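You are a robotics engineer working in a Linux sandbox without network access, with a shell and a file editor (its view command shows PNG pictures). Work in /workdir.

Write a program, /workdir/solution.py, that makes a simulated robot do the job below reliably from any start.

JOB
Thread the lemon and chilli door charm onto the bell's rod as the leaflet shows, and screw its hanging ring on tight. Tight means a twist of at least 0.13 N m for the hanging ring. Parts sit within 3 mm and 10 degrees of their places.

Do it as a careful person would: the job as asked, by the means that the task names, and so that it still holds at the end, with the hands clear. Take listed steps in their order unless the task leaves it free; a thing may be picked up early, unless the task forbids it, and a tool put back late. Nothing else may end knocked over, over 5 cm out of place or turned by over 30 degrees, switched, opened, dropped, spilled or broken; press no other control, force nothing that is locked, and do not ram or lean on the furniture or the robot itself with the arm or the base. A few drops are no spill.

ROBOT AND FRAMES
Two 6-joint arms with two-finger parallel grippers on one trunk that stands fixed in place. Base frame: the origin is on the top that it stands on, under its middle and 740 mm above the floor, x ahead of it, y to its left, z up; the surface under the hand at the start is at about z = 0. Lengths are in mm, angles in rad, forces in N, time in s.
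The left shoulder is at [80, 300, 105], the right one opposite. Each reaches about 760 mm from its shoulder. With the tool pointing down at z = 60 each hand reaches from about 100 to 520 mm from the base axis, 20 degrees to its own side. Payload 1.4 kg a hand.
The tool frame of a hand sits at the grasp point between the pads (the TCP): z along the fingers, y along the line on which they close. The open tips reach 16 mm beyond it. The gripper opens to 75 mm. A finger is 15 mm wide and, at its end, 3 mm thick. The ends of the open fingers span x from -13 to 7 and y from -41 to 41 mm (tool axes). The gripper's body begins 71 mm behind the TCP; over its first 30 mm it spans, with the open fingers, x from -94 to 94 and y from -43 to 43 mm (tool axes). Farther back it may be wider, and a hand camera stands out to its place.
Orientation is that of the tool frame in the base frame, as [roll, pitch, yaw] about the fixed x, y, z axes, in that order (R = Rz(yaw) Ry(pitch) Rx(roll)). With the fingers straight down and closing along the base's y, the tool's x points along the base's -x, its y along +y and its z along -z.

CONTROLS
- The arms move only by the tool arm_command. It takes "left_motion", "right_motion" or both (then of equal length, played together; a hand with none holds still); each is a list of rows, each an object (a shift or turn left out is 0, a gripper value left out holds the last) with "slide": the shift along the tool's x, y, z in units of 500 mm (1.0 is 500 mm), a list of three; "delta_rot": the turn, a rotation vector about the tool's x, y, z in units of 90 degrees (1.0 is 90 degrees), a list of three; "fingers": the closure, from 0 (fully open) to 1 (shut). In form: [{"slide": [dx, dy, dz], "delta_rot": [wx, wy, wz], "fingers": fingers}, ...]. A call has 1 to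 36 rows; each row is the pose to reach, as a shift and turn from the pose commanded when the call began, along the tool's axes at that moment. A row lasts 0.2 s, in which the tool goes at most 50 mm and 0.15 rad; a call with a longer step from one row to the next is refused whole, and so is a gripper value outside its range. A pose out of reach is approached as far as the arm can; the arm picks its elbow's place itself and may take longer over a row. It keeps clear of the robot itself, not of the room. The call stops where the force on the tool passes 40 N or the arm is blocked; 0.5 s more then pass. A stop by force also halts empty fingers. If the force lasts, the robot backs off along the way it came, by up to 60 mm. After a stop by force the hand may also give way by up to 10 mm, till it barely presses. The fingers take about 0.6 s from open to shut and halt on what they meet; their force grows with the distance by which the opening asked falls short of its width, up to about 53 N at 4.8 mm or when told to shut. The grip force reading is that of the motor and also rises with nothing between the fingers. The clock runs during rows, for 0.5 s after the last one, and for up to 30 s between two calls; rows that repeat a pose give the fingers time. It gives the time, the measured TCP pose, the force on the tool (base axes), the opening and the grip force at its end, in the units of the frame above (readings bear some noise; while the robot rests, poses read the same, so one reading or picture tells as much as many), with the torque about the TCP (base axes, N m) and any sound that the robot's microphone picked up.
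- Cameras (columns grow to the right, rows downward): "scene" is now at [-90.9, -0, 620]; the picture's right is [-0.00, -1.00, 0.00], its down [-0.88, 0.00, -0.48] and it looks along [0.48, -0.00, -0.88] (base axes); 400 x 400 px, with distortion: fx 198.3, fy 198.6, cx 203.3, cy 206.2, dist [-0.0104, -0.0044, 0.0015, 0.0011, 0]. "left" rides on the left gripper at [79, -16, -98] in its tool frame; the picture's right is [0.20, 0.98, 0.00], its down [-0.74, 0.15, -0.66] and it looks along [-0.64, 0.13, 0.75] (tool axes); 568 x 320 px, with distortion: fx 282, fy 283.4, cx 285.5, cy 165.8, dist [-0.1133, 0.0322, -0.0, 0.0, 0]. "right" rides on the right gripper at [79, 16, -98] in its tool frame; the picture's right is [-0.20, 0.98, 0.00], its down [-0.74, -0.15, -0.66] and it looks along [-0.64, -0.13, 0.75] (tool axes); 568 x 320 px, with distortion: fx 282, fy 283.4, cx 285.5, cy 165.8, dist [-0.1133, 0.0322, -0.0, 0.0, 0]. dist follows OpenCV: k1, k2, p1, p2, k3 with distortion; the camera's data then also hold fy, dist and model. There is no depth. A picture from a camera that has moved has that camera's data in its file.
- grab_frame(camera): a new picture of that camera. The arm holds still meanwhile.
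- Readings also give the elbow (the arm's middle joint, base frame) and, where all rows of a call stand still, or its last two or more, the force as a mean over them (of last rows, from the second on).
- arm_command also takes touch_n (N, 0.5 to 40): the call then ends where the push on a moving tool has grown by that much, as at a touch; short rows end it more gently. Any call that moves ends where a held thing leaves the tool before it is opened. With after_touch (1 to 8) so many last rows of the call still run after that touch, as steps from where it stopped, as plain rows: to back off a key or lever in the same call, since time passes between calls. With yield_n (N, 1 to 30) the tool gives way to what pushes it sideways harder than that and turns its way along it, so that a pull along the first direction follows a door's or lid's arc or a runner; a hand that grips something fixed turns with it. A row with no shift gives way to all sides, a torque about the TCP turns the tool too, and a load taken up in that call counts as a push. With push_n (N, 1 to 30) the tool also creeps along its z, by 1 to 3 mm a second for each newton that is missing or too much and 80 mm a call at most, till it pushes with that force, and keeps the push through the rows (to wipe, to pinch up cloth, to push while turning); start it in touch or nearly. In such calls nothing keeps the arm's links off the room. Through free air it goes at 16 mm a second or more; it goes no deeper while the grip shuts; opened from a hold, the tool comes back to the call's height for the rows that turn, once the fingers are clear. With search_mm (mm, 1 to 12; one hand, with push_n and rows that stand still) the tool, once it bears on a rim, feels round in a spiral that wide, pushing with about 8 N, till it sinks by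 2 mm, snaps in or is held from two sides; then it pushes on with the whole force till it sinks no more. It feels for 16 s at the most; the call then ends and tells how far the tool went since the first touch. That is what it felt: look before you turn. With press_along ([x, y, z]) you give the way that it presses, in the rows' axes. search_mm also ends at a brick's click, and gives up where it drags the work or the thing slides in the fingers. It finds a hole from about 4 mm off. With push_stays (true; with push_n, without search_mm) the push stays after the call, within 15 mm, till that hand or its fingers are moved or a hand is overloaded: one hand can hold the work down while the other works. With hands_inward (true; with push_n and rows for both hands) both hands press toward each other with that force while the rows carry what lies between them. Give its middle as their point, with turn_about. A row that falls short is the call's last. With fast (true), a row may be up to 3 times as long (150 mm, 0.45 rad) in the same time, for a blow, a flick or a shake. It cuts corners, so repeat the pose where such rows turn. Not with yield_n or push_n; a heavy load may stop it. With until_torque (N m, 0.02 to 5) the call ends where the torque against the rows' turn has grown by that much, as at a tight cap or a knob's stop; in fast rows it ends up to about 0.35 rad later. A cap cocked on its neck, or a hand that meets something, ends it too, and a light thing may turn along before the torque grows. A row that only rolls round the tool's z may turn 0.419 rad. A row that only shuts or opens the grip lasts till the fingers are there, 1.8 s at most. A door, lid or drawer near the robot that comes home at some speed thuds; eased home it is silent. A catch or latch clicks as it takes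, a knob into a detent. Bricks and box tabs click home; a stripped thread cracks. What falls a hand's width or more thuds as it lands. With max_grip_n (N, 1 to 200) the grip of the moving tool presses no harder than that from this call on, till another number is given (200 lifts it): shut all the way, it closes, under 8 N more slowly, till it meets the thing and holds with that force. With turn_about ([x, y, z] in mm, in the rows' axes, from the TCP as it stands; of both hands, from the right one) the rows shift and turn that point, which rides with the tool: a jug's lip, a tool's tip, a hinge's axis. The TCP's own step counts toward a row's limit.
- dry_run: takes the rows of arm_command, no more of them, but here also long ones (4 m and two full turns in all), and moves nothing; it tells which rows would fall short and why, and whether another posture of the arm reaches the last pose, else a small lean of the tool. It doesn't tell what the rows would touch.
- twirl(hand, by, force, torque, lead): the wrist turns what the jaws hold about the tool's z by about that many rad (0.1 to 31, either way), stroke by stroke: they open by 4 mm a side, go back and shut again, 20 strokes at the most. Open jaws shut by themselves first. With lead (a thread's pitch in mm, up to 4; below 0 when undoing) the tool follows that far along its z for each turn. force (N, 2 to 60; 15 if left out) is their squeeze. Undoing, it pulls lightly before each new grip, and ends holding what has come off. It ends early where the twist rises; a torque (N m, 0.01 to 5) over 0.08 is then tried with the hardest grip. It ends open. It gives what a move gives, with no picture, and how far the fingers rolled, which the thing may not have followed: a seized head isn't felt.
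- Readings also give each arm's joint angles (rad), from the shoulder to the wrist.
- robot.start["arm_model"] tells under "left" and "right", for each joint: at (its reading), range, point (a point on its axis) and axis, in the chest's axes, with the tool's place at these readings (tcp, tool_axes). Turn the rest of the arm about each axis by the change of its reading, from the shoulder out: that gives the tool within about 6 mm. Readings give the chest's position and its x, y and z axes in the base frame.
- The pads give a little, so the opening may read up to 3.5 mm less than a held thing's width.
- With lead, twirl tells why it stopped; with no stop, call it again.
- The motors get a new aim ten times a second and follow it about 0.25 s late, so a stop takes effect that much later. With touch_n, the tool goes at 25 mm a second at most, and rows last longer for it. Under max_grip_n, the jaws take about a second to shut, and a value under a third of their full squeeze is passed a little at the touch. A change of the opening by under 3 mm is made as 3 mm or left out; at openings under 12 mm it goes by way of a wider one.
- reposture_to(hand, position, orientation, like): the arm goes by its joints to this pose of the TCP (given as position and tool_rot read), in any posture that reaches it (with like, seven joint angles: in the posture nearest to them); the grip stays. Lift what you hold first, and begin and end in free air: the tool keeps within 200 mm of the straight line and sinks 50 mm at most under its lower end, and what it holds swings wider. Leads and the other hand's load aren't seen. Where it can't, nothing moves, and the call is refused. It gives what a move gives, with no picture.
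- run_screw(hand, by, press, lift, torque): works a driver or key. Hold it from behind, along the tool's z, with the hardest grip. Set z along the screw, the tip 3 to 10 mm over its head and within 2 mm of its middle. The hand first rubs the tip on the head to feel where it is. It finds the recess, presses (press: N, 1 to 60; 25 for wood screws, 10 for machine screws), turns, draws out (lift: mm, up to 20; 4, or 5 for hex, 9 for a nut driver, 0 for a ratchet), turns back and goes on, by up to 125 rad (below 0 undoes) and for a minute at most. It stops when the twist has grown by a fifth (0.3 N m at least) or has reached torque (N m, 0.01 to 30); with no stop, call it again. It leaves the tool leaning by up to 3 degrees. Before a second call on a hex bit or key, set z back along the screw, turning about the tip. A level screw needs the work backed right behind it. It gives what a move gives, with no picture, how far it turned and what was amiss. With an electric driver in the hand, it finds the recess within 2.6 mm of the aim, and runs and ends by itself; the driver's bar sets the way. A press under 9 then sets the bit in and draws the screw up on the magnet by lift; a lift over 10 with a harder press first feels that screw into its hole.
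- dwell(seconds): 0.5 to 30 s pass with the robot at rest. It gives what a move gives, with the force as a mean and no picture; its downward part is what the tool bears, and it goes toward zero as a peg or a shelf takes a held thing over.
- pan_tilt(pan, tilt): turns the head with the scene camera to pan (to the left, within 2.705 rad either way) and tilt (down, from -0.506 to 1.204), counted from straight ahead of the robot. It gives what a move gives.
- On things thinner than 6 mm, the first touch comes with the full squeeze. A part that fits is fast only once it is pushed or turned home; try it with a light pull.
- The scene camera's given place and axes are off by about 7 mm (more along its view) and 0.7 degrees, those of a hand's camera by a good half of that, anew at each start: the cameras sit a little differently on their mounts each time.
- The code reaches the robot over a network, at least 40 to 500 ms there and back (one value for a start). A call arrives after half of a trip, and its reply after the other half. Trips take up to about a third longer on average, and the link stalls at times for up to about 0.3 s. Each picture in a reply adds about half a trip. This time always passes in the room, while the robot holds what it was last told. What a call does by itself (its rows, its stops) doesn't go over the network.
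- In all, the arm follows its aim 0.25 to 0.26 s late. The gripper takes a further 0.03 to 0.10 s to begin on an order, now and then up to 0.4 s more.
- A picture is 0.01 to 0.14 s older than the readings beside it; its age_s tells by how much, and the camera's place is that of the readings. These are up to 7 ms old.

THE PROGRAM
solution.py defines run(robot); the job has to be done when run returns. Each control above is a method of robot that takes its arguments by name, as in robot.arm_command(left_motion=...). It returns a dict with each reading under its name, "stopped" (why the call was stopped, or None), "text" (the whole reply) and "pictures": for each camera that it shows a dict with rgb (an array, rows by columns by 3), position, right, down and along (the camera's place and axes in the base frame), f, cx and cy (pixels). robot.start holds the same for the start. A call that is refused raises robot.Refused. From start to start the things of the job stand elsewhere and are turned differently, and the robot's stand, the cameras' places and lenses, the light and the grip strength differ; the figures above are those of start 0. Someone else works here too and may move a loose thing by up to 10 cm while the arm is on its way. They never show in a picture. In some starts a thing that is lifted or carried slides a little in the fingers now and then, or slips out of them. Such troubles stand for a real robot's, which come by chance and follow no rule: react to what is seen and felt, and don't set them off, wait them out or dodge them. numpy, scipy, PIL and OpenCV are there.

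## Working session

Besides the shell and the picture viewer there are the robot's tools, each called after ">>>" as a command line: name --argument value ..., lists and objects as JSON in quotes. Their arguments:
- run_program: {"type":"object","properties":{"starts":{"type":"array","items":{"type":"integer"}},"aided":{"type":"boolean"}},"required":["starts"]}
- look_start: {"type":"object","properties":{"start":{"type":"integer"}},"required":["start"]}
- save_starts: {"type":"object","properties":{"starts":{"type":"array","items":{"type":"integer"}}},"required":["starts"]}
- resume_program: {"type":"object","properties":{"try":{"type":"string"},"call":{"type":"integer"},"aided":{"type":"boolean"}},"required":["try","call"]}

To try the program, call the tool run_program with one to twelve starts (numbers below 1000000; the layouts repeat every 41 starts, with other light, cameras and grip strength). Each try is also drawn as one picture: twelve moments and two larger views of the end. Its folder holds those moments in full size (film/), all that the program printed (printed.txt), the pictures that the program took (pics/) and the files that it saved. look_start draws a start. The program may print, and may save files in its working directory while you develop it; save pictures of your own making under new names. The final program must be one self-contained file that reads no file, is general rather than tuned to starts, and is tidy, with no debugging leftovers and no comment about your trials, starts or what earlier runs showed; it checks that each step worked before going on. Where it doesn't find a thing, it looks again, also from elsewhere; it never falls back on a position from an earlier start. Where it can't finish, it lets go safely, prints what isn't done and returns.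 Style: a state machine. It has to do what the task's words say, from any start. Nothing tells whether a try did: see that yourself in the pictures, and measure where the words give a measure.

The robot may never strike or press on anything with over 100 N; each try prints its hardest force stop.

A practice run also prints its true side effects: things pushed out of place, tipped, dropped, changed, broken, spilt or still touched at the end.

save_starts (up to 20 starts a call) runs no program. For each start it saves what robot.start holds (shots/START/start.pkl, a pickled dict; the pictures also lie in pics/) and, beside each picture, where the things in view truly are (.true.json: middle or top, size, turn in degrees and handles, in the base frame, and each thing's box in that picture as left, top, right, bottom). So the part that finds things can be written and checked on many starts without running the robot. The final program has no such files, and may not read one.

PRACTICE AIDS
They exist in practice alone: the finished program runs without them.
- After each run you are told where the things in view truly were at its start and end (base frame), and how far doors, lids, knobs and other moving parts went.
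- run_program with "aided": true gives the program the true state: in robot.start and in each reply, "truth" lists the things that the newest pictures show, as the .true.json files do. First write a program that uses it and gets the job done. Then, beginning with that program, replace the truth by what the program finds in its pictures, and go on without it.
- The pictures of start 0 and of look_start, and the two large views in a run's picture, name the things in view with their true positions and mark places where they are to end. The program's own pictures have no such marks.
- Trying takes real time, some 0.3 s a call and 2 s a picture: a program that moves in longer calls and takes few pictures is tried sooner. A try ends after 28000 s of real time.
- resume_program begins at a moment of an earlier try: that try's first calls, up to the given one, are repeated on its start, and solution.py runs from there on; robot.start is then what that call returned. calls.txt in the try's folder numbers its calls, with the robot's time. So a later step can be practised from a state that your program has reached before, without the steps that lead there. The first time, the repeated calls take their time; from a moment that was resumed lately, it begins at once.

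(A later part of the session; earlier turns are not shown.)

```bash
cd /workdir && cat src/70_survey.py src/75_parts.py
```

```text
# ------------------------------------------------------------------------------ the big things

def locate(probes, guesses, spread, rng):
    """The pose near the guesses at which the probes score best, and that score.

    A probe is a view, an image made from it, points on the thing and a weight for each.
    """
    def scores(poses):
        return sum(view.pick(image, view.pixels(mapped(poses, points))) @ weights
                   for view, image, points, weights in probes)

    score = np.concatenate([scores(part)
                            for part in np.array_split(guesses, len(guesses) // 1000 + 1)])
    for size in (1, 0.6, 0.35, 0.2):
        best = guesses[np.argsort(-score)[:12]]
        steps = rng.normal(0, size, (40, len(best), 6)) * spread
        guesses = np.concatenate([best, nudged(best, steps).reshape(-1, 4, 4)])
        score = scores(guesses)
    return guesses[np.argmax(score)], score.max()


def frame_points(half, z, count=9):
    """Points round a level rectangle."""
    corners = np.array([[1, 1], [-1, 1], [-1, -1], [1, -1]]) * half
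    flat = np.linspace(corners, np.roll(corners, -1, axis=0), count, endpoint=False)
    return np.c_[flat.reshape(-1, 2), np.full(4 * count, z)]


def probe(view, image, points, weight, blur=1.0):
    smooth = cv2.GaussianBlur(image.astype(np.float32), (0, 0), blur)
    return view, smooth, points, np.full(len(points), weight / len(points))


def slab_probes(view, half, top, blur=1.0):
    like = wood(view.image)
    return [probe(view, like, frame_points(half - 5, top), 1, blur),
            probe(view, like, frame_points(half + 6, top), -0.5, blur),
            probe(view, like, frame_points(half + 6, 0), -0.5, blur)]


def block_probes(view, blur=1.0):
    bell = np.vstack([hoop(32 * Z, Z, 12, 6), [[0, 0, 50]]])
    return slab_probes(view, BLOCK_HALF, BLOCK_TOP, blur) + [
        probe(view, brass(view.image), bell, 0.4)]


def tray_probes(view):
    _, blue, level = tints(view.image)
    dip = cv2.morphologyEx(level, cv2.MORPH_BLACKHAT, np.ones((5, 5)))
    step = cv2.morphologyEx(level, cv2.MORPH_GRADIENT, np.ones((3, 3)))
    rim = ramp(dip, 0.02, 0.2) + ramp(step, 0.05, 0.35)
    bluish = ramp(blue, -0.02, 0.08)
    inside, outside = frame_points(TRAY_HALF - 12, TRAY_FLOOR), frame_points(TRAY_HALF + 12, 0)
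    return [probe(view, rim, frame_points(TRAY_HALF, 6, 12), 1, 0.7),
            probe(view, rim, outside, -0.5), probe(view, bluish, outside, -0.5),
            probe(view, bluish, inside, 0.5), probe(view, wood(view.image), inside, -2)]


def leaflet_probes(view, scale=0.3):
    """The scale is the picture's, in pixels per mm at the card."""
    ink = np.array([[".+#".index(cell) for cell in row] for row in LEAFLET_PRINT], float)
    down, across = grid(*[(np.arange(n) + 0.5) / n for n in ink.shape])
    card = np.c_[across - 0.5, 0 * down, 1 - down] * [LEAFLET_SIZE[0], 0, LEAFLET_SIZE[1]]
    darkest = np.where(view.hidden, 0, view.image.min(axis=2))
    paper = cv2.morphologyEx(darkest, cv2.MORPH_CLOSE, np.ones((2 * int(28 * scale) + 1,) * 2))
    seen = np.where(view.hidden, 0, 1 - darkest / (paper + 0.02))
    seen = cv2.GaussianBlur(seen, (0, 0), 4.3 * scale)
    seen[[0, -1]] = seen[:, [0, -1]] = 0
    return [(view, seen, mapped(LEAFLET_CARD, card), (ink - ink.mean()).ravel() / ink.sum())]


def standing(xs, ys, yaws, frame=np.eye(4)):
    """Poses on the table for all combinations of places and turns in a frame."""
    x, y, yaw = grid(xs, ys, yaws)
    return frame @ pose(rot(Z, yaw), np.c_[x, y, 0 * x])


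def find_furniture(view, room, rng):
    """Find block, leaflet, board and tray in the scene camera's picture."""
    def find(probes, guesses, least):
        T, score = locate(probes, guesses, np.array([8, 8, 0, 0, 0, 4 * DEG]), rng)
        return T if score > least else None

    def span(half, step):
        return np.arange(-half, half + 1, step)

    ahead = pose(rot(Z, -90 * DEG), [290, 0, 0])
    guesses = standing(span(350, 14), span(200, 14), span(40, 10) * DEG, ahead)
    block = find(block_probes(view), guesses, 0.7)
    if block is None:
        raise Setback("the threading block is not in sight")
    options = [block @ pose(rot(Z, quarter * np.pi / 2)) for quarter in (-1, 0, 1)]
    guesses = [standing(span(220, 20), 300 + span(90, 15), span(12, 6) * DEG, T) for T in options]
    leaflet = find(leaflet_probes(view), np.concatenate(guesses), 0.06)
    if leaflet is None:
        raise Setback("the leaflet is not in sight")
    room.leaflet = leaflet
    room.block = room.rod = max(options, key=lambda T: T[:3, 1] @ leaflet[:3, 1])
    around = standing(span(340, 14), span(140, 14), span(24, 8) * DEG, room.block)
    around = around[norm(place(around) - place(room.block)) > 135]
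    room.board = find(slab_probes(view, BOARD_HALF, BOARD_TOP), around, 0.35)
    room.tray = find(tray_probes(view), around, 0.4)


def refine_furniture(views, room, rng):
    """Fit board, tray and leaflet in pictures of the calibrated hand cameras."""
    def refined(shapes, T):
        if T is None:
            return None
        body = Body(shapes, T, (12, 12, 0.01, 1e-4, 1e-4, 4 * DEG))
        fit([body], views, (14, 10, 7, 5, 3, 2))
        return body.pose if body.support > 0.25 else T

    room.board, room.tray = refined(BOARD, room.board), refined(TRAY, room.tray)
    middle = mapped(room.leaflet @ LEAFLET_CARD, 80 * Z)
    probes = [probe for view in views if view.shows(view.pixels(middle))
              for probe in leaflet_probes(view, view.scale(middle))]
    if probes:
        near = np.arange(-36, 37, 6)
        room.leaflet, _ = locate(probes, standing(near, near, near[::2] / 8 * DEG, room.leaflet),
                                 np.array([4, 4, 0, 0, 0, DEG]), rng)


# ------------------------------------------------------------------------------ calibration

# A fitted pose in the camera's frame; of the block from the posture q, or (q None) of the fingers.
Sighting = namedtuple("Sighting", "arm q view seen weight")


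def sighting(arm, q, view, body, noise):
    covariance = np.linalg.inv(body.information + body.prior) + np.diag(np.repeat(noise, 3) ** 2)
    return Sighting(arm, q, view, inverse(view.pose) @ body.pose,
                    np.linalg.cholesky(np.linalg.inv(covariance)).T)


def sight_fingers(rig, arm):
    """Fit the open fingers in their own camera's picture; None if they don't stand out."""
    view = rig.look(arm).pin()
    view.pose = arm.lens
    view.hidden[:] = 0
    view.hidden[235:] = 1
    shapes = [Shape(black, finger_pieces(arm.width))]
    bodies = [Body(shapes, pose(p=shift), (5, 0.6 * DEG))
              for shift in np.vstack([0 * Z, 4 * np.eye(3), -4 * np.eye(3)])]
    for body in bodies:
        fit([body], [view], (16, 12, 8, 5, 3, 2, 2))
    body = max(bodies, key=lambda body: body.support)
    return sighting(arm, None, view, body, (0.4, 0.3 * DEG)) if body.support > 0.7 else None


def sight_block(rig, arm):
    """Fit block and rod in a hand camera's picture; None if they are not where expected."""
    view, block = rig.look(arm).pin(), rig.room.block
    size = rig.rng.uniform(0, 1, (1500, 1))
    errors = about(place(view.pose), rot(rig.rng.normal(0, 5 * DEG, (1500, 3)) * size))
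    guesses = shifted(errors @ block, rig.rng.normal(0, 8, (1500, 3)) * size)
    guess, _ = locate(block_probes(view, 2.5), guesses, np.repeat([5, 1.5 * DEG], 3), rig.rng)
    body = Body(BLOCK, guess, (15, 5 * DEG))
    fit([body], [view], (12, 9, 6, 4, 3))
    body.shapes = BLOCK + rod_shapes(75)
    fit([body], [view], (12, 8, 5, 3, 2, 2))
    if body.support < 0.6:
        return None
    return sighting(arm, arm.q, view, body, (0.5, 0.12 * DEG))


def calibrate(room, sightings):
    """Set the arms' calibrations and the block's pose so that they explain the sightings."""
    first = room.block

    def misfits(x):
        block = nudged(first, np.array([x[0], x[1], 0, 0, 0, x[2] / 100]))
        room.block = room.rod = block
        out = []
        for arm, values in zip(room.arms, x[3:].reshape(2, -1)):
            arm.set_calibration(values * arm.SPREAD)
            own = [s for s in sightings if s.arm is arm and s.q is not None]
            if own:
                seen = arm.tool(np.array([s.q for s in own])) @ arm.lens @ [s.seen for s in own]
                out += list(turned(np.array([s.weight for s in own]), step_between(block, seen)))
            out += [s.weight @ step_between(np.eye(4), arm.lens @ s.seen)
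                    for s in sightings if s.arm is arm and s.q is None]
        return np.array(out)

    def residuals(x):
        errors = misfits(x)
        soft = (1 + (norm(errors) / 5) ** 2) ** -0.25
        return np.r_[(errors * soft[:, None]).ravel(), x[:3] / 20, x[3:]]

    guess = np.concatenate([np.zeros(3)] + [arm.calibration / arm.SPREAD for arm in room.arms])
    return norm(misfits(least_squares(residuals, guess, method="lm", ftol=1e-4).x))


def block_viewpoint(rig, arm, earlier):
    """A posture that shows block and rod whole and differs most from the earlier postures."""
    block = rig.room.block
    q = rig.viewpoints(arm, mapped(block, 70 * Z), (250, 360), (-15, 45), (-2, 16), 22, 3000)
    points = mapped(block, np.vstack([BLOCK[0].corners[:8], ROD_TOP * Z]))
    seen = mapped(inverse(arm.tool(q) @ arm.lens), points)
    across, down = np.abs(seen[..., 0] / seen[..., 2]), seen[..., 1] / seen[..., 2]
    whole = np.all((across < 0.85) & (np.abs(down) < 0.52), axis=1)
    whole &= np.all(down[:, :8] < 0, axis=1)
    q = q[whole]
    if not earlier:
        return rig.first_free(arm, q, -norm(q - np.median(q, axis=0)))
    return rig.first_free(arm, q, norm(q[:, None] - np.array(earlier)).min(axis=1))
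# ------------------------------------------------------------------------------ the small parts

def clutter(view, room):
    """A mask of what looks like a part and is none: leaflet, bell, threaded parts and robot."""
    width, height = LEAFLET_SIZE + 8
    card = mapped(room.leaflet @ LEAFLET_CARD, box([-width / 2, 0, 0], [width / 2, 1, height]))
    bell = [mapped(room.block, lathe((31, 20), (31, 30), (20, 58), (8, BELL_TOP + 3))),
            mapped(room.rod, lathe((5, BELL_TOP), (5, ROD_TOP + 3)))]
    feet = [box([-42, -106, 0], [42, 106, 22]) + arm.point[0] * [1, 1, 0] for arm in room.arms]
    balls = [balls_along([-15, 0, 0], [-15, 0, 400], 58, 12)]
    balls += [part.balls() + [0, 0, 0, 3] for part in room.threaded]
    for arm in room.arms:
        limbs = arm_balls(arm, arm.q[None])[0]
        own = norm(place(arm.tool() @ arm.lens) - place(view.pose)) < 1
        balls += [limbs[:8] if own else limbs + [0, 0, 0, 6],
                  balls_along(arm.point[0] * [1, 1, 0.3], arm.point[1], 60, 3)]
    return view.cover([card] + bell + feet, 1) | view.cover_balls(np.vstack(balls))


def well_seen(view, points):
    """Whether points on the table lie near enough and are seen steeply enough."""
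    sight = place(view.pose) - points
    return on_table(points) & (norm(sight) < 400) & (unit(sight)[..., 2] > 0.5)


def patch_depth(view, kind, free):
    """How many pixels each pixel lies inside (or outside) the patches of a kind's colour."""
    mask = grown(grown(((kind.shapes[0].colour(view.image) > 0.4) & free).astype(np.uint8), 1), -1)
    contours, tree = cv2.findContours(mask, cv2.RETR_CCOMP, cv2.CHAIN_APPROX_SIMPLE)
    for contour, links in zip(contours, tree[0] if contours else []):
        if links[3] >= 0 and (kind is not RING or cv2.contourArea(contour) < 25):
            cv2.fillPoly(mask, [contour], 1)
    inside, outside = (cv2.distanceTransform(m, cv2.DIST_L2, 5) for m in (mask, 1 - mask))
    return np.where(mask, inside - 0.5, 0.5 - np.minimum(outside, 99))


def core_match(view, depth, kind, poses):
    """How well the patches fit round a kind's core in each pose: 1 at best."""
    middles = mapped(poses, kind.core[:, :3])
    inside = view.pick(depth, view.pixels(middles)) / view.scale(middles)
    return 1 - np.mean(np.minimum(np.abs(inside - kind.core[:, 3]) / (kind.core[:, 3] + 2), 2), -1)


def dark_spot(view, kind, middle):
    """The direction from a round part's middle to the darkest spot on it."""
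    ways = unit(np.random.default_rng(0).normal(size=(3000, 3)))
    ways = ways[ways @ unit(place(view.pose) - middle) > 0.55]
    level, scale = np.log(view.image[..., 1] + 0.05), view.scale(middle)
    level = cv2.GaussianBlur(level, (0, 0), 1.5 * scale)
    dip = cv2.morphologyEx(level, cv2.MORPH_BLACKHAT, np.ones((2 * int(4.5 * scale) + 1,) * 2))
    return ways[np.argmax(view.pick(dip, view.pixels(middle + 0.92 * kind.half * ways)))]


def guesses_at(view, depth, kind, point, floor, rng):
    """A few likely poses of a part whose fattest place is seen near a point."""
    rests = rot(Z, np.arange(24) * 15 * DEG)[:, None] @ axes(kind.rests)
    heights = floor + place(kind.rests)[:, 2]
    sight = point - place(view.pose)
    poses = pose(rests, point + sight * ((heights - point[2]) / sight[2])[:, None])
    if kind.round:
        spotted = pose(swing(Z, dark_spot(view, kind, point)), point)
        return [poses[0, 0], spotted, *poses[:12:3, 2], *poses[::6, 1]]
    guesses = []
    for options in poses.transpose(1, 0, 2, 3):
        for size in (1, 1, 0.5, 0.3):
            best = options[np.argsort(-core_match(view, depth, kind, options))[:8]]
            steps = rng.normal(0, size, (50, 8, 6)) * [5, 5, 0, 3 * DEG, 3 * DEG, 8 * DEG]
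            options = np.concatenate([best, nudged(best, steps).reshape(-1, 4, 4)])
        guesses.append(options[np.argmax(core_match(view, depth, kind, options))])
    return [T for T in guesses if core_match(view, depth, kind, T) > 0.45]


def best_fit(kind, guesses, views, shift=(4, 4, 2.5)):
    """The part that fits best from any of the guesses; its score is its outline's support."""
    turn = np.array([9, 4, 15] if kind in CHILLIES else [15, 15, 15]) * DEG
    bodies = [Body(kind.shapes + kind.mouths, T, (*shift, *turn), rot(Z, heading(T[:3, 0])))
              for T in guesses]
    for body in bodies:
        fit([body], views, (6, 5, 3, 2, 2))
    body = max(bodies, key=lambda body: body.support + body.closeness
               + 0.12 * (kind in CHILLIES and body.pose[2, 2] > 0.95))
    return Part(kind, body.pose, body.support)


def spot_parts(view, room, rng):
    """All loose parts that a picture shows nearly whole."""
    free, parts = view.hidden == 0, []
    for kind in KINDS:
        depth, fat = patch_depth(view, kind, free), kind.core[0, 3]
        rows, columns = np.nonzero((depth > 1.5) & (depth >= cv2.dilate(depth, np.ones((9, 9)))))
        for k in np.argsort(-depth[rows, columns]):
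            pixel = np.array([columns[k], rows[k]])
            floor = room.floor(view.on_level(pixel, fat + 5)[0])
            point = view.on_level(pixel, floor + fat)[0]
            thickness = depth[rows[k], columns[k]] / view.scale(point)
            if not (view.pick(free, pixel) and 0.6 < thickness / fat < 1.45
                    and well_seen(view, point)):
                continue
            guesses = guesses_at(view, depth, kind, point, floor, rng)
            if not guesses:
                continue
            part = best_fit(kind, guesses, [view])
            if part.score > 0.55 and view.shows(view.pixels(part.balls()[:, :3])).mean() > 0.8:
                parts.append(part)
                free &= view.silhouette(kind.shapes, part.pose, 2) == 0
    return parts


def colour_shows(view, part):
    """Whether a picture has a part's colour where the part is taken to lie."""
    reach = part.kind.core[0, 3] / 2 if part.kind.round else 1.5
    points = mapped(part.pose, part.kind.core[:, :3])[:, None] + hoop(0 * Z, Z, reach, 6)
    return part.kind.shapes[0].colour(view.pick(view.image, view.pixels(points))).mean() > 0.3


def find_on_rod(views, room, kind, heights, yaws):
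    """The part that fits best on the rod at about one of the heights and yaws."""
    height, yaw = grid(heights, yaws)
    poses = room.on_rod(height, yaw)
    overlap, bodies = np.zeros(len(poses)), []
    for view in views:
        like = np.where(view.hidden, 0, np.sign(kind.shapes[0].colour(view.image) - 0.4))
        overlap += [like[view.cover_balls(balls) > 0].sum()
                    for balls in moved_balls(poses, kind.balls * [1, 1, 1, 0.75])]
    while len(bodies) < 4 and overlap.max() > -np.inf:
        k = np.argmax(overlap)
        alike = (np.abs(height - height[k]) < 5) & (np.abs(wrap(yaw - yaw[k])) < 14 * DEG)
        overlap[alike] = -np.inf
        bodies.append(Body(kind.shapes, poses[k], (1.5, 1.5, 3, DEG, DEG, 10 * DEG)))
        fit(bodies[-1:], views, (round(6 * views[0].scale(place(poses[k]))), 6, 4, 3, 2))
    body = max(bodies, key=lambda body: body.support + body.closeness)
    return Part(kind, body.pose, body.support)


def levelled(part):
    """A part's pose, set straight as far as it lies nearly as it would on a flat top."""
    T = part.pose
    if part.kind in CHILLIES and not part.roll():
        T = T @ pose(rot(X, -np.arctan2(T[2, 1], T[2, 2])))
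    ups = (part.kind.rests[:1] @ look_alikes(part.kind, 1))[:, 2, :3]
    up = ups[np.argmax(ups @ T[2, :3])]
    if angle_between(up, T[2, :3]) > (9 if part.kind.round else 4) * DEG:
        return T
    return T @ pose(swing(up, T[2, :3]))


class Scout:
    """Keeps track of the loose parts with the hands' cameras."""

    def __init__(self, rig):
        self.rig, self.room = rig, rig.room

    def view_of(self, target, distances, tilts, merit, first=None):
        """A picture of a point; merit rates the lines of sight.  None if no hand can take one.

        Unless an arm to try first is given, that is the one on the point's side.
        """
        first = first or self.room.arms[int(target[1] < 20)]
        for arm in (first, self.room.other(first)):
            self.rig.park(self.room.other(arm))
            q = self.rig.viewpoints(arm, target, distances, tilts, (12, 20), 15, 1000)
            sight = unit(target - place(arm.tool(q) @ arm.lens))
            q = self.rig.first_free(arm, q, merit(sight) - 0.15 * norm(q - arm.q))
            if q is not None:
                self.rig.travel(arm, q)
                return self.rig.look(arm)
        return None

    def peer(self, target, distances, tilts, merit=lambda sight: -2 * sight[:, 2]):
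        """Look at a point on the table; returns the picture and the loose parts in it."""
        view = self.view_of(target, distances, tilts, merit)
        return view, self.take_stock(view) if view else []

    def inspect_rod(self, step, arm):
        """Measure a step's part on the rod; None if it shows from no side."""
        room, sights = self.room, []
        heights = np.arange(step.seat, ROD_TOP + 4, 4)
        yaws = [0.0] if step.kind.round else np.arange(45) * 8 * DEG
        along = room.on_rod(step.seat, step.yaw or 0)[:3, 0]

        def merit(sight):
            value = -4 * np.abs(sight[:, 2] + 0.5)
            if sights:
                value += 2 * np.minimum(angle_between(sight[:, None], np.array(sights)).min(1), 0.8)
            return value - (step.yaw is not None) * np.abs(sight @ along)

        for _ in range(3):
            target = mapped(room.rod, step.seat * Z)
            view = self.view_of(target, (175, 230), (10, 50), merit, arm)
            if view is None:
                break
            sights.append(unit(target - place(view.pose)))
            part = find_on_rod([view], room, step.kind, heights, yaws)
            if part.score > 0.45:
                return part
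        return None

    def take_stock(self, view):
        """Bring the list of loose parts up to date with a picture; returns the parts seen."""
        room = self.room
        view.hidden = view.hidden | clutter(view, room)
        found = spot_parts(view, room, self.rig.rng)

        def in_view(points):
            return well_seen(view, points) & view.shows(view.pixels(points), 1)

        def outdated(part):
            if any(new.kind is part.kind and norm(place(new.pose) - place(part.pose)) < 16
                   for new in found):
                return True
            return in_view(part.balls()[:, :3]).all() and not colour_shows(view, part)

        room.loose = [part for part in room.loose if not outdated(part)] + found
        room.seen |= in_view(TABLE_SPOTS[:, None] + hoop(8 * Z, Z, 35, 6)).all(axis=1)
        return found

    def search(self, kind, near):
        """Look over the table, outward from a point, till a part of that kind is known."""
        room = self.room
        left = room.gap(np.c_[TABLE_SPOTS + 40 * Z, 0 * TABLE_SPOTS[:, 0]][:, None]) > 5
        for _ in range(24):
            known = [part for part in room.loose if part.kind is kind]
            if known:
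                return known
            if not (left & ~room.seen).any():
                break
            spot = np.argmin(np.where(left & ~room.seen, norm(TABLE_SPOTS - near), np.inf))
            left[spot] = False
            self.peer(TABLE_SPOTS[spot], (270, 340), (-10, 25))
        room.seen[:] = False
        raise Setback(f"no {kind.name} is in sight")

    def inspect(self, part):
        """Measure a part in close pictures from different sides; returns it as measured."""
        kind, views, guesses, sights = part.kind, [], [], []

        def merit(sight):
            value = -1.0 * sight[:, 2]
            if sights:
                value += 2 * np.minimum(angle_between(sight[:, None], np.array(sights)).min(1), 0.8)
            if kind.round:
                value += 2 * ramp(np.abs(sight @ part.pose[:3, 2]), 0.4, 0.7)
            return value

        for _ in range(4):
            middle = part.balls()[:, :3].mean(axis=0)
            view, found = self.peer(middle, (190, 240), (-10, 32), merit)
            if view is None:
                break
            sights.append(unit(middle - place(view.pose)))
            same = [new for new in found
                    if new.kind is kind and norm(place(new.pose) - place(part.pose)) < 25]
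            if not same and part not in self.room.loose:
                break
            part = same[0] if same else part
            views.append(view)
            guesses.append(part.pose)
            if len(views) >= 2:
                rolled = part.pose @ pose(rot(X, -part.roll()) @ axes(kind.rests))
                joint = best_fit(kind, guesses + list(rolled) * (kind in CHILLIES), views[-3:])
                if joint.score > 0.7:
                    part.pose, part.score = levelled(joint), joint.score
                    part.sunk = np.clip(self.room.depth_of(part), -2, 3.5)
                    part.pose = shifted(part.pose, part.sunk * Z)
                    return part
        self.room.forget(part)
        raise Setback(f"the {kind.name} could not be measured")
```

```bash
cd /workdir && cat src/80_plan.py src/85_hands.py
```

```text
# ------------------------------------------------------------------------------ planning grasps

# Ways to hold a part: the tool's pose in the part's frame, the part's width there, and a cost.
Grips = namedtuple("Grips", "tool width cost")
# A free way to a part: the tool's poses from above down to it, the opening, and how cramped it is.
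Reach = namedtuple("Reach", "arm frame way width opening cost", defaults=[0.0])
# A free way down the rod: the part's pose over its top, and how far it can be lowered from there.
Descent = namedtuple("Descent", "merit top depth")

PAD = np.array([0.5, 0, 10.0])        # the spot of the fingertips that meets a small part
HOVER = 62.0                          # how high over a part the hand starts down to it
TIP_GAP = 8.0                         # how high over the rod's tip a part is lined up
MOST_FALL = 58.0                      # how far a part may slide down the rod by itself
LEEWAY = 0.035                        # how far plans keep from the joints' limits
MAKESHIFT = 3.0                       # a grip of this cost serves only to move a part on the table
LET_GO = 12.0                         # how much wider than a threaded part the fingers open


def grips_for(kind):
    def across(point, spin, tilts, width, cost=0.0, lean=0.0):
        tilt = np.arange(*tilts, 5 if cost < MAKESHIFT else 10) * DEG
        R = rot(Z, spin * DEG) @ rot(X, lean * DEG) @ tool_axes(0, tilt)
        pad = np.array([-2.0, 0, 4]) if kind is LEMON else PAD
        rows.extend((T, width, cost) for T in pose(R, point - turned(R, pad)))

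    rows = []
    if kind is RING:
        for lean in (0, -20, 20, -40, 40):
            across(EYE_MIDDLE, 90, (35, 150), 29.8, abs(lean) / 25, lean)
        for off in (-24, -12, 12, 24):
            across(EYE_MIDDLE, 90 + off, (35, 115), 5.6 + 24.2 * np.cos(off * DEG), abs(off) / 12)
        for off, lean in itertools.product(range(-72, 73, 12), range(-24, 25, 12)):
            across(-1 * Z, 90 + off, (40, 171), 14.9, MAKESHIFT + abs(lean) / 12, lean)
        for side, off in itertools.product((-90, 90), (0, -15, 15)):
            across(EYE_MIDDLE - 6.5 * rot(Y, off * DEG)[:, 2], 90, (10, 171), 42.4,
                   MAKESHIFT + 0.5 + abs(off) / 15, side + off)
    elif kind is LEMON:
        across(0 * Z, 90, (-80, 101), 45.0)
        for lean, width in [(20, 46.0), (45, 48.5), (70, 50.0), (90, 50.0)]:
            across(0 * Z, 90, (30, 151), width, MAKESHIFT + np.sin(2 * lean * DEG), lean)
    elif kind is BEAD:
        across(0 * Z, 90, (-80, 101), 23.0)
        across(0 * Z, 90, (90, 91), 16.0, MAKESHIFT, 90)
    else:
        for spin in (0, 180):
            across(0.35 * Y, spin, (-25, 50), 16.6)
            for lean in range(12, 360, 12):
                across(0.35 * Y, spin, (-20, 45), 17.0, MAKESHIFT, lean)
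            for (*middle, radius), lean in itertools.product(POD[[2, 3, 5, 6]], (-12, 0, 12)):
                across(np.array(middle), spin, (-20, 45), 2 * radius, MAKESHIFT + 0.5, lean)
    return Grips(*map(np.array, zip(*rows)))


def ease(arm, q, least=LEEWAY):
    """A merit from 0 down for keeping off the joints' limits; hopeless where too near."""
    leeway = arm.leeway(q)
    stretch = ramp(norm(place(arm.reading(q)) - arm.point[1]), 420, 650)
    return np.where(leeway > least, -2 * ramp(leeway, 0.25, LEEWAY) ** 2 - stretch, -np.inf)


def uprightness(tools):
    """A merit from 0 down for how the tool is turned at the table; hopeless where too flat."""
    merit = -3 * np.abs(tools[..., 2, 1]) - 2 * ramp(tools[..., 2, 2], -0.9, -0.7)
    steep = (tools[..., 2, 2] < -0.6) & (np.abs(tools[..., 2, 1]) < 0.6) & (tools[..., 2, 0] < 0.7)
    return np.where(steep, merit, -np.inf)


def best_first(merit, most):
    """The indices of the most promising entries of an array, the best first."""
    order = np.argsort(-merit, axis=None)[:most]
    return [np.unravel_index(k, merit.shape) for k in order if np.isfinite(merit.flat[k])]


class Planner:
    """Finds ways to bring one step's part onto the rod.  The idle arm is taken to be parked."""

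    def __init__(self, room, step):
        self.room, self.step, self.kind = room, step, step.kind
        self.grips = grips_for(step.kind)
        self.slack = 0.0              # how far the margins are narrowed, for want of room
        self.onward = {arm: np.array([self.descent(arm, tool, width).merit if cost < MAKESHIFT
                                      else -np.inf for tool, width, cost in zip(*self.grips)])
                       for arm in room.arms}

    def gap(self, arm, tools, width, part=None, carried=None):
        """The room to spare round the arm; carried is the part's pose in the tool frame."""
        carried = None if carried is None else moved_balls(carried, self.kind.balls)
        return self.room.spare(arm, arm.solve(tools), width, [part], carried, self.slack)

    def descent(self, arm, grip, width, leeway=LEEWAY):
        """The best way down the rod with a grip."""
        step = self.step
        spins = np.arange(24) * 15 * DEG if step.yaw is None else np.array([step.yaw])
        top = ROD_TOP + TIP_GAP + self.kind.half
        full = top - step.seat
        depths = np.linspace(0, full, int(full / 12) + 2)
        tops = self.room.on_rod(top, spins)
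        tools = shifted((tops @ grip)[:, None], -depths[:, None] * Z)
        q = arm.solve(tools)
        along = np.minimum.accumulate(ease(arm, q, leeway), axis=1) - 1.2 * np.abs(q[:, :1, 5])
        needed = np.argmax(full - depths <= (0 if self.kind is RING else MOST_FALL))
        best = Descent(-np.inf, None, 0.0)
        for (k,) in best_first(along[:, needed], 3):
            free = np.isfinite(along[k]) & (self.gap(arm, tools[k], width + LET_GO) > 0)
            last = np.argmin(np.r_[free, False]) - 1
            merit = along[k, last] - (full - depths[last]) / 30
            if last >= needed and merit > best.merit:
                best = Descent(merit, tops[k], depths[last])
        return best

    def regrip(self, part):
        """A way to take a threaded part again and bring it to its seat, or nearer; else None."""
        turn = 0 if self.kind.round else wrap(self.step.yaw - self.room.yaw_of(part.pose))
        yaws = self.room.yaw_of(part.pose) + np.arange(24 if self.kind.round else 1) * 15 * DEG
        top = ROD_TOP + TIP_GAP + self.kind.half
        for share in (1, 0.5, 0.25):
            heights = [top, part.pose[2, 3], self.step.seat, top]
            turns = share * turn * np.array([0, 0, 1, 1])
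            frames = np.array([self.room.on_rod(heights, yaw + turns) for yaw in yaws])
            tools = frames[:, None] @ self.grips.tool[:, None]
            merit = np.array([ease(arm, arm.solve(tools)).min(axis=-1) for arm in self.room.arms])
            for a, f, g in best_first(merit, 30):
                arm, way, width = self.room.arms[a], tools[f, g], self.grips.width[g]
                path = np.concatenate([straight_line(A, B, 12, 0.15) for A, B in zip(way, way[1:])])
                if self.gap(arm, path, width + LET_GO, part).min() > 0:
                    return Reach(arm, frames[f, 1], way, width, width + LET_GO)
        return None

    def way_down(self, arm, part, frame, tool, width):
        """A free way to the part as it would lie at frame; None if there is none."""
        own = moved_balls(frame, self.kind.balls)
        goals = shifted(tool, np.arange(5)[:, None] * unit(Z - tool[2, 1] * tool[:3, 1]))
        free = self.gap(arm, goals, width + 5, part) > 0
        if free.any():
            free &= self.gap(arm, goals, width, part) > 0
            fingers = moved_balls(goals, hand_balls(arm.side, width + 3))
            free &= ball_gap(fingers, own) > -0.3 - 1.5 * self.slack
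        if not free.any():
            return None
        options = [(lift / 4 + (16 - spare) / 8, lift, spare) for spare in (16, 10, 6) for lift
                   in np.flatnonzero(free & (self.gap(arm, goals, width + spare + 3, part) > 0))]
        cost, lift, spare = min(options + [(4.0, np.argmax(free), 5)])
        goal, opening = goals[lift], min(width + spare, FULL_OPENING)
        near, carried = shifted(goal, 16 * Z), inverse(goal) @ frame
        snug = min(0, self.room.gap(own[None] + [0, 0, 8, 0], skip=[part])[0] - 3)
        outward = unit((place(goal) - arm.point[0]) * [1, 1, 0])
        for turn, way in itertools.product(np.array([0, 15, 30]) * DEG, range(3)):
            R = axes(goal) @ rot(Y, turn)
            way_up = [-R[:, 2] / max(-R[2, 2], 0.7), Z, Z + 0.6 * outward][way]
            above = pose(R, place(near) + (HOVER - 16) * way_up)
            path = np.concatenate([straight_line(goal, near, 8.1, 1),
                                   straight_line(near, above, 15, 0.15)])
            if (arm.leeway(arm.solve(path)).min() > 0.03
                    and self.gap(arm, path, opening + 3 * (spare > 5), part).min() > 0
                    and self.gap(arm, path[1:], width, part, carried).min() > snug):
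                return Reach(arm, frame, [above, near, goal], width, opening, cost)
        return None

    def low_merit(self, arm, tools):
        """A merit for tool poses at the table, as far as the arm alone decides."""
        merit = uprightness(tools)
        steep = np.isfinite(merit)
        merit[steep] += ease(arm, arm.solve(tools[steep]))
        return merit

    def picks(self, part, bonus, most, slack=0.0):
        """Free ways to a part with their merits, the best first."""
        T = part.pose
        if self.kind.round:
            T = pose(rot(Z, heading(T[:3, 2]) + np.pi / 2) @ rot(X, angle_between(Z, T[:3, 2])),
                     place(T))
        frames = T @ look_alikes(self.kind, 24)
        tools = frames[:, None] @ self.grips.tool
        merit = np.array([self.low_merit(arm, tools) + bonus[arm] - self.grips.cost
                          for arm in self.room.arms])
        found, self.slack = [], slack
        for a, f, g in best_first(merit, 1500):
            arm, width = self.room.arms[a], self.grips.width[g]
            reach = self.way_down(arm, part, frames[f], tools[f, g], width)
            if reach:
                found.append((merit[a, f, g] - reach.cost, reach))
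                if len(found) == most:
                    break
        self.slack = 0.0
        return sorted(found, key=lambda pick: -pick[0])

    def pick_for_rod(self, part):
        """The best way to take a part so that it can go straight onto the rod, with its merit."""
        return (self.picks(part, self.onward, 8) + [(-np.inf, None)])[0]

    def next_rests(self, part):
        """How the part may lie next.  A rolled chilli is rolled back as far as one grip allows."""
        if part.roll():
            roll = wrap(part.roll() + 30 * DEG) - 30 * DEG
            rolls = np.sign(roll) * np.maximum(abs(roll) - np.array([65, 55, 45]) * DEG, 0)
            return pose(rot(X, rolls), 9 * Z)
        return self.kind.rests[[0, 2] if self.kind.round else [0]]

    def rest_places(self, part):
        """Poses on the open table from which a part may go on to the rod: frames and merits."""
        spots = self.room.open_spots(part, 62 if self.kind in CHILLIES else 48)
        turns = pose(rot(Z, np.arange(24) * 15 * DEG))[:, None] @ self.next_rests(part)
        poses = shifted(turns.reshape(-1, 4, 4)[None], spots[:, None]).reshape(-1, 4, 4)
        frames = poses[:, None] @ look_alikes(self.kind, 2)
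        if part.roll():
            return frames, -3 * angle_between(poses[:, 2, :3], Z), lambda k: True
        ways = [(arm, g, onward[g]) for arm, onward in self.onward.items()
                for g in np.flatnonzero(np.isfinite(onward) & (self.grips.cost == 0))]
        merit = np.array([self.low_merit(arm, frames @ self.grips.tool[g]) + onward
                          for arm, g, onward in ways]).reshape(len(ways), *frames.shape[:2])
        checked = {}

        def leads_on(k):
            if k not in checked:
                checked[k] = any(self.way_down(ways[w][0], part, frames[k, f],
                                               frames[k, f] @ self.grips.tool[ways[w][1]],
                                               self.grips.width[ways[w][1]])
                                 for w, f in best_first(merit[:, k], 1))
            return checked[k]

        return frames, merit.max(axis=(0, 2), initial=-np.inf), leads_on

    def set_down(self, arm, part, grip, width, places):
        """The best way to lay the held part down in one of the places, with its merit."""
        frames, onward, leads_on = places
        merit, hopeful = np.full(frames.shape[:2], -np.inf), np.isfinite(onward)
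        way = norm(place(frames[hopeful]) - place(part.pose))
        merit[hopeful] = (self.low_merit(arm, frames[hopeful] @ grip) + onward[hopeful, None]
                          - way / 800)
        for k in best_first(merit, 40):
            reach = leads_on(k[0]) and self.way_down(arm, part, frames[k], frames[k] @ grip, width)
            if reach:
                return merit[k] - reach.cost, reach
        return -np.inf, None

    def pick_for_table(self, part, slack):
        """The best way to take a part so that it can be laid down better, with its merit."""
        places, best = self.rest_places(part), (-np.inf, None)
        rests = (self.next_rests(part)[:, None] @ look_alikes(self.kind, 2)).reshape(-1, 1, 4, 4)
        at_rest = uprightness(rests @ self.grips.tool).max(axis=0, initial=-8)
        for merit, reach in self.picks(part, dict.fromkeys(self.room.arms, at_rest), 40, slack):
            grip = inverse(reach.frame) @ reach.way[-1]
            merit += max(self.set_down(reach.arm, part, grip, reach.width, places)[0], -25)
            if merit > best[0]:
                best = merit, reach
        return best
# ------------------------------------------------------------------------------ handling parts

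IN_HAND = (2.5, 0.4, 2.5, 2.5 * DEG, 7 * DEG, 2.5 * DEG)      # spread of a grasp, in tool axes
LOW_SHAKE = np.array([1.0, 1.0, 0.3])


class Hands:
    """Picks parts up, lays them down and threads them."""

    def __init__(self, rig, scout):
        self.rig, self.scout, self.room = rig, scout, rig.room

    def go_down(self, arm, above, near, goal):
        """Lower the tool to a goal close over the table.  Returns by how much it falls short."""
        arm.way_out = [near, above]
        if not self.rig.glide(arm, near, goal, mm=8, shake=LOW_SHAKE):
            raise Setback(f"the {arm.name} hand was stopped on its way down")
        return place(goal) - place(arm.tool())

    def pick(self, part, reach):
        rig, arm, kind = self.rig, reach.arm, part.kind
        rig.park(self.room.other(arm))
        rig.travel(arm, arm.solve(reach.way[0]))
        rig.set_opening(arm, reach.opening)
        view = rig.look(arm).pin()
        body = Body(kind.shapes + kind.mouths, shifted(reach.frame, -0.7 * part.sunk * Z),
                    (3, 3, 1, 0.005, 0.005, 2 * DEG))
        fit([body], [view], (8, 6, 4, 3, 2))
        shift = body.pose @ inverse(reach.frame)
        if body.support < 0.55 or norm(place(body.pose) - place(body.guess)) > 7:
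            self.room.forget(part)
            self.scout.take_stock(view)
            raise Setback(f"the {kind.name} is not where it lay")
        above, near, goal = shift @ reach.way
        miss = self.go_down(arm, above, near, goal)
        if miss[2] < -6:
            self.room.forget(part)
            raise Setback(f"the fingers met something on their way to the {kind.name}")
        if norm(miss) > 0.9:
            rig.glide(arm, shifted(rig.aimed_at(arm), np.clip(miss, -2, 2)), shake=0.6 * LOW_SHAKE)
        rig.grip(arm)
        if not -5 < arm.width - reach.width < 2:
            rig.set_opening(arm, reach.opening)
            self.room.forget(part)
            raise Setback(f"the fingers did not close on the {kind.name}")
        miss = (place(goal) - place(arm.tool())) @ axes(goal)
        arm.grasp = shifted(inverse(goal) @ body.pose, miss * [1, 0, 1])
        arm.load, arm.held_width = part, arm.width
        self.room.loose.remove(part)
        rig.withdraw(arm)
        self.check_load(arm)

    def check_load(self, arm):
        if arm.width < arm.held_width - 4:
            raise Setback(f"the {arm.load.kind.name} slipped out of the fingers")

    def held_body(self, arm, slide=np.zeros(6)):
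        """The held part; the hand's shadow may turn any of it nearly black."""
        kind = arm.load.kind
        shapes = [Shape(lambda rgb, lit=shape.colour: np.maximum(lit(rgb), shade(rgb)),
                        [shape.corners[piece] for piece in shape.pieces]) for shape in kind.shapes]
        spread = np.array(IN_HAND) * ([1, 1, 1, 0.3, 0.12, 0.3] if kind is LEMON else 1)
        return Body(shapes, arm.tool() @ nudged(arm.grasp, slide), spread, axes(arm.tool()))

    def measure_grasp(self, arm):
        """See in the hand's own camera how the part sits in the fingers."""
        self.check_load(arm)
        view, bodies = self.rig.look(arm).pin(), []
        for x, z, pitch in [(0, 0, 0), *itertools.product((-5, 5), (-4, 5), (-0.3, 0, 0.3))]:
            bodies.append(self.held_body(arm, np.array([x, 0, z, 0, pitch, 0])))
            fit(bodies[-1:], [view], (10, 7, 5, 3, 2))
            if bodies[-1].support > 0.75:
                break
        body = max(bodies, key=lambda body: body.support)
        if body.support > 0.5:
            arm.grasp = inverse(arm.tool()) @ body.pose
        return body.support

    def headroom(self, arm, tools):
        """How high the lowest spot of the hand and its load is, for each of the tool's poses."""
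        balls = moved_balls(tools, np.vstack([moved_balls(arm.grasp, arm.load.kind.balls),
                                              hand_balls(arm.side, arm.width)]))
        return np.min(balls[..., 2] - balls[..., 3], axis=-1)

    def lay_down(self, reach):
        """Bring the held part into light touch with the table, and let go of it."""
        rig, arm, part = self.rig, reach.arm, reach.arm.load
        rig.park(self.room.other(arm))
        rig.travel(arm, arm.solve(reach.way[0]))
        self.measure_grasp(arm)
        above, near, goal = reach.way
        goal = shifted(goal, -self.headroom(arm, goal) * Z)
        self.go_down(arm, above, near, shifted(goal, -3.5 * Z))
        self.check_load(arm)
        part.pose, arm.load = goal @ arm.grasp, None
        self.room.loose.append(part)
        rig.set_opening(arm, reach.opening)
        rig.withdraw(arm)

    def put_away(self, arm):
        """Lay the held part down on any open spot of the table, as low as the grasp allows."""
        spots = self.room.open_spots(arm.load, 70, unseen=True)
        tools = pose(tool_axes(0, np.arange(-20, 46, 5) * DEG))
        tools = shifted(tools, -self.headroom(arm, tools)[:, None] * Z)
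        tool = tools[np.argmin(place(tools @ arm.grasp)[:, 2] + 5 * tools[:, 2, 2])]
        goals = pose(rot(Z, heading(spots - arm.point[0])), spots) @ tool
        above = arm.solve(shifted(goals, (SAFE_HEIGHT + 20) * Z))
        known = cdist(spots, TABLE_SPOTS[self.room.seen]).min(axis=1, initial=1) < 1
        self.rig.park(self.room.other(arm))
        q = self.rig.first_free(arm, above,
                                ease(arm, above) + known - norm(spots - place(arm.tool())) / 400)
        if q is None:
            raise Setback(f"there is no room to put the {arm.load.kind.name} down")
        way = shifted(arm.tool(q), -np.array([[0], [SAFE_HEIGHT], [SAFE_HEIGHT + 20]]) * Z)
        arm.held_width = arm.width
        self.lay_down(Reach(arm, None, way, arm.width, arm.width + 16))

    def post_watcher(self, arm, tools):
        """Put the other hand's camera where it sees the rod's top across the own camera's view."""
        rig, watcher = self.rig, self.room.other(arm)
        tip = mapped(self.room.rod, ROD_TOP * Z)
        rig.set_opening(watcher, FULL_OPENING)
        q = rig.viewpoints(watcher, tip, (175, 250), (35, 70), (10, 18), 22, 4000)
        sight = tip - place(watcher.tool(q) @ watcher.lens)
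        own = heading(tip - place(tools[0] @ arm.lens))
        merit = (np.abs(np.sin(heading(sight) - own)) - norm(sight) / 400
                 - 1.5 * np.abs(unit(sight)[:, 2] + 0.12))
        post = rig.first_free(watcher, q, merit, np.vstack([arm.q, arm.solve(tools)]))
        if post is None:
            raise Setback("there is no place from which to watch the rod")
        rig.travel(watcher, post)

    def sight_on_rod(self, arm, doubt):
        """Fit the held part and the rod in both hands' pictures, relative to the holding hand.

        The doubt is the spread of the rod's known place.
        """
        self.check_load(arm)
        room, watcher = self.room, self.room.other(arm)
        own, side = self.rig.look(arm).pin(), self.rig.look(watcher)
        side.spread, hidden = np.repeat([2, 0.4 * DEG], 3), side.hidden
        hand = [mapped(arm.tool(), piece) for piece in hand_pieces(arm.width)]
        part = self.held_body(arm)
        step = STEPS[len(room.threaded)]
        rod = Body(rod_shapes(min(step.seat - step.kind.half + 8, ROD_TOP - 9)), room.rod,
                   (doubt, doubt, doubt, 0.03 * DEG, 0.03 * DEG, 1e-4))
        for margin, reaches in ((6, (9, 7, 5, 4)), (2, (3, 2, 2))):
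            side.hidden = hidden | side.cover(hand, margin)
            side.pose = fit([part, rod], [own, side], reaches)[1]
        self.debug = own, side, part, rod
        if part.support < 0.45 or rod.support < 0.4:
            raise Setback(f"the {arm.load.kind.name} and the rod don't show as expected")
        arm.grasp, room.rod = inverse(arm.tool()) @ part.pose, rod.pose
        return part.pose

    def over_rod(self, arm, top):
        """The tool's pose that holds the part upright over the rod, turned as in top."""
        spot = mapped(self.room.rod, (ROD_TOP + TIP_GAP + arm.load.kind.half) * Z)
        return pose(axes(top), spot) @ inverse(arm.grasp)

    def line_up(self, arm, descent):
        """Bring the part's hole right over the rod's tip."""
        rig, kind = self.rig, arm.load.kind
        tool = self.over_rod(arm, descent.top)
        aside = -24 * descent.top[:3, 1] if kind in CHILLIES else 4 * Z
        rig.travel(arm, arm.solve(shifted(tool, aside)))
        self.measure_grasp(arm)
        self.post_watcher(arm, shifted(tool, np.linspace(0, -descent.depth, 3)[:, None] * Z))
        self.sight_on_rod(arm, 2.5)
        for _ in range(5):
            wanted = self.over_rod(arm, descent.top)
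            rig.glide(arm, nudged(rig.aimed_at(arm), step_between(arm.tool(), wanted)), mm=8,
                      shake=0.9)
            held = self.sight_on_rod(arm, 0.6)
            miss = mapped(held, -kind.half * Z) - mapped(self.room.rod, ROD_TOP * Z)
            upright = angle_between(held[:3, 2], Z) < 2.5 * DEG
            if upright and norm(miss[:2]) < (0.6 if kind is RING else 1.1):
                return
        if norm(miss[:2]) > 1.3:
            raise Setback(f"the {kind.name} could not be lined up with the rod")

    def lower(self, arm, goal, wiggles=2):
        """Slide the held part down the rod.  Returns whether the hand got down to the goal."""
        for shake in [0.0] + wiggles * [np.array([1.8, 1.8, 0])]:
            if not self.rig.glide(arm, goal, mm=4, shake=shake):
                return False
            if arm.tool()[2, 3] < goal[2, 3] + 4:
                return True
        return False

    def thread(self, arm, descent):
        """Lower the lined-up part down the rod, and let go of it."""
        rig, part, top = self.rig, arm.load, self.rig.aimed_at(arm)
        arm.way_out = [top]
        to_seat = (top @ arm.grasp)[2, 3] - STEPS[len(self.room.threaded)].seat
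        depth = min(descent.depth, to_seat - 1)
        if not self.lower(arm, shifted(top, -min(depth, TIP_GAP + 8) * Z)):
            raise Setback(f"the {part.kind.name} did not go over the rod's tip")
        if depth > TIP_GAP + 8:
            self.lower(arm, shifted(top, -depth * Z))
        rig.set_opening(arm, arm.held_width + LET_GO + 1)
        self.hand_over_to_rod(arm)
        rig.withdraw(arm)

    def hand_over_to_rod(self, arm):
        """Note that the part which was held should now sit on the rod."""
        part, arm.load = arm.load, None
        yaw = self.room.yaw_of(arm.tool() @ arm.grasp)
        part.pose = self.room.on_rod(STEPS[len(self.room.threaded)].seat, yaw)
        self.room.threaded.append(part)

    def adjust(self, reach):
        """Take a threaded part again, and turn it or push it down."""
        rig, arm = self.rig, reach.arm
        above, taken, brought, away = reach.way
        rig.park(self.room.other(arm))
        rig.set_opening(arm, reach.opening)
        rig.travel(arm, arm.solve(above))
        arm.way_out = [above]
        if not self.lower(arm, taken, 0):
            raise Setback(f"the {arm.name} hand was stopped on its way down")
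        rig.grip(arm)
        try:
            self.lower(arm, brought)
            arm.way_out = [away]
        finally:
            rig.set_opening(arm, reach.opening)
        rig.withdraw(arm)
```

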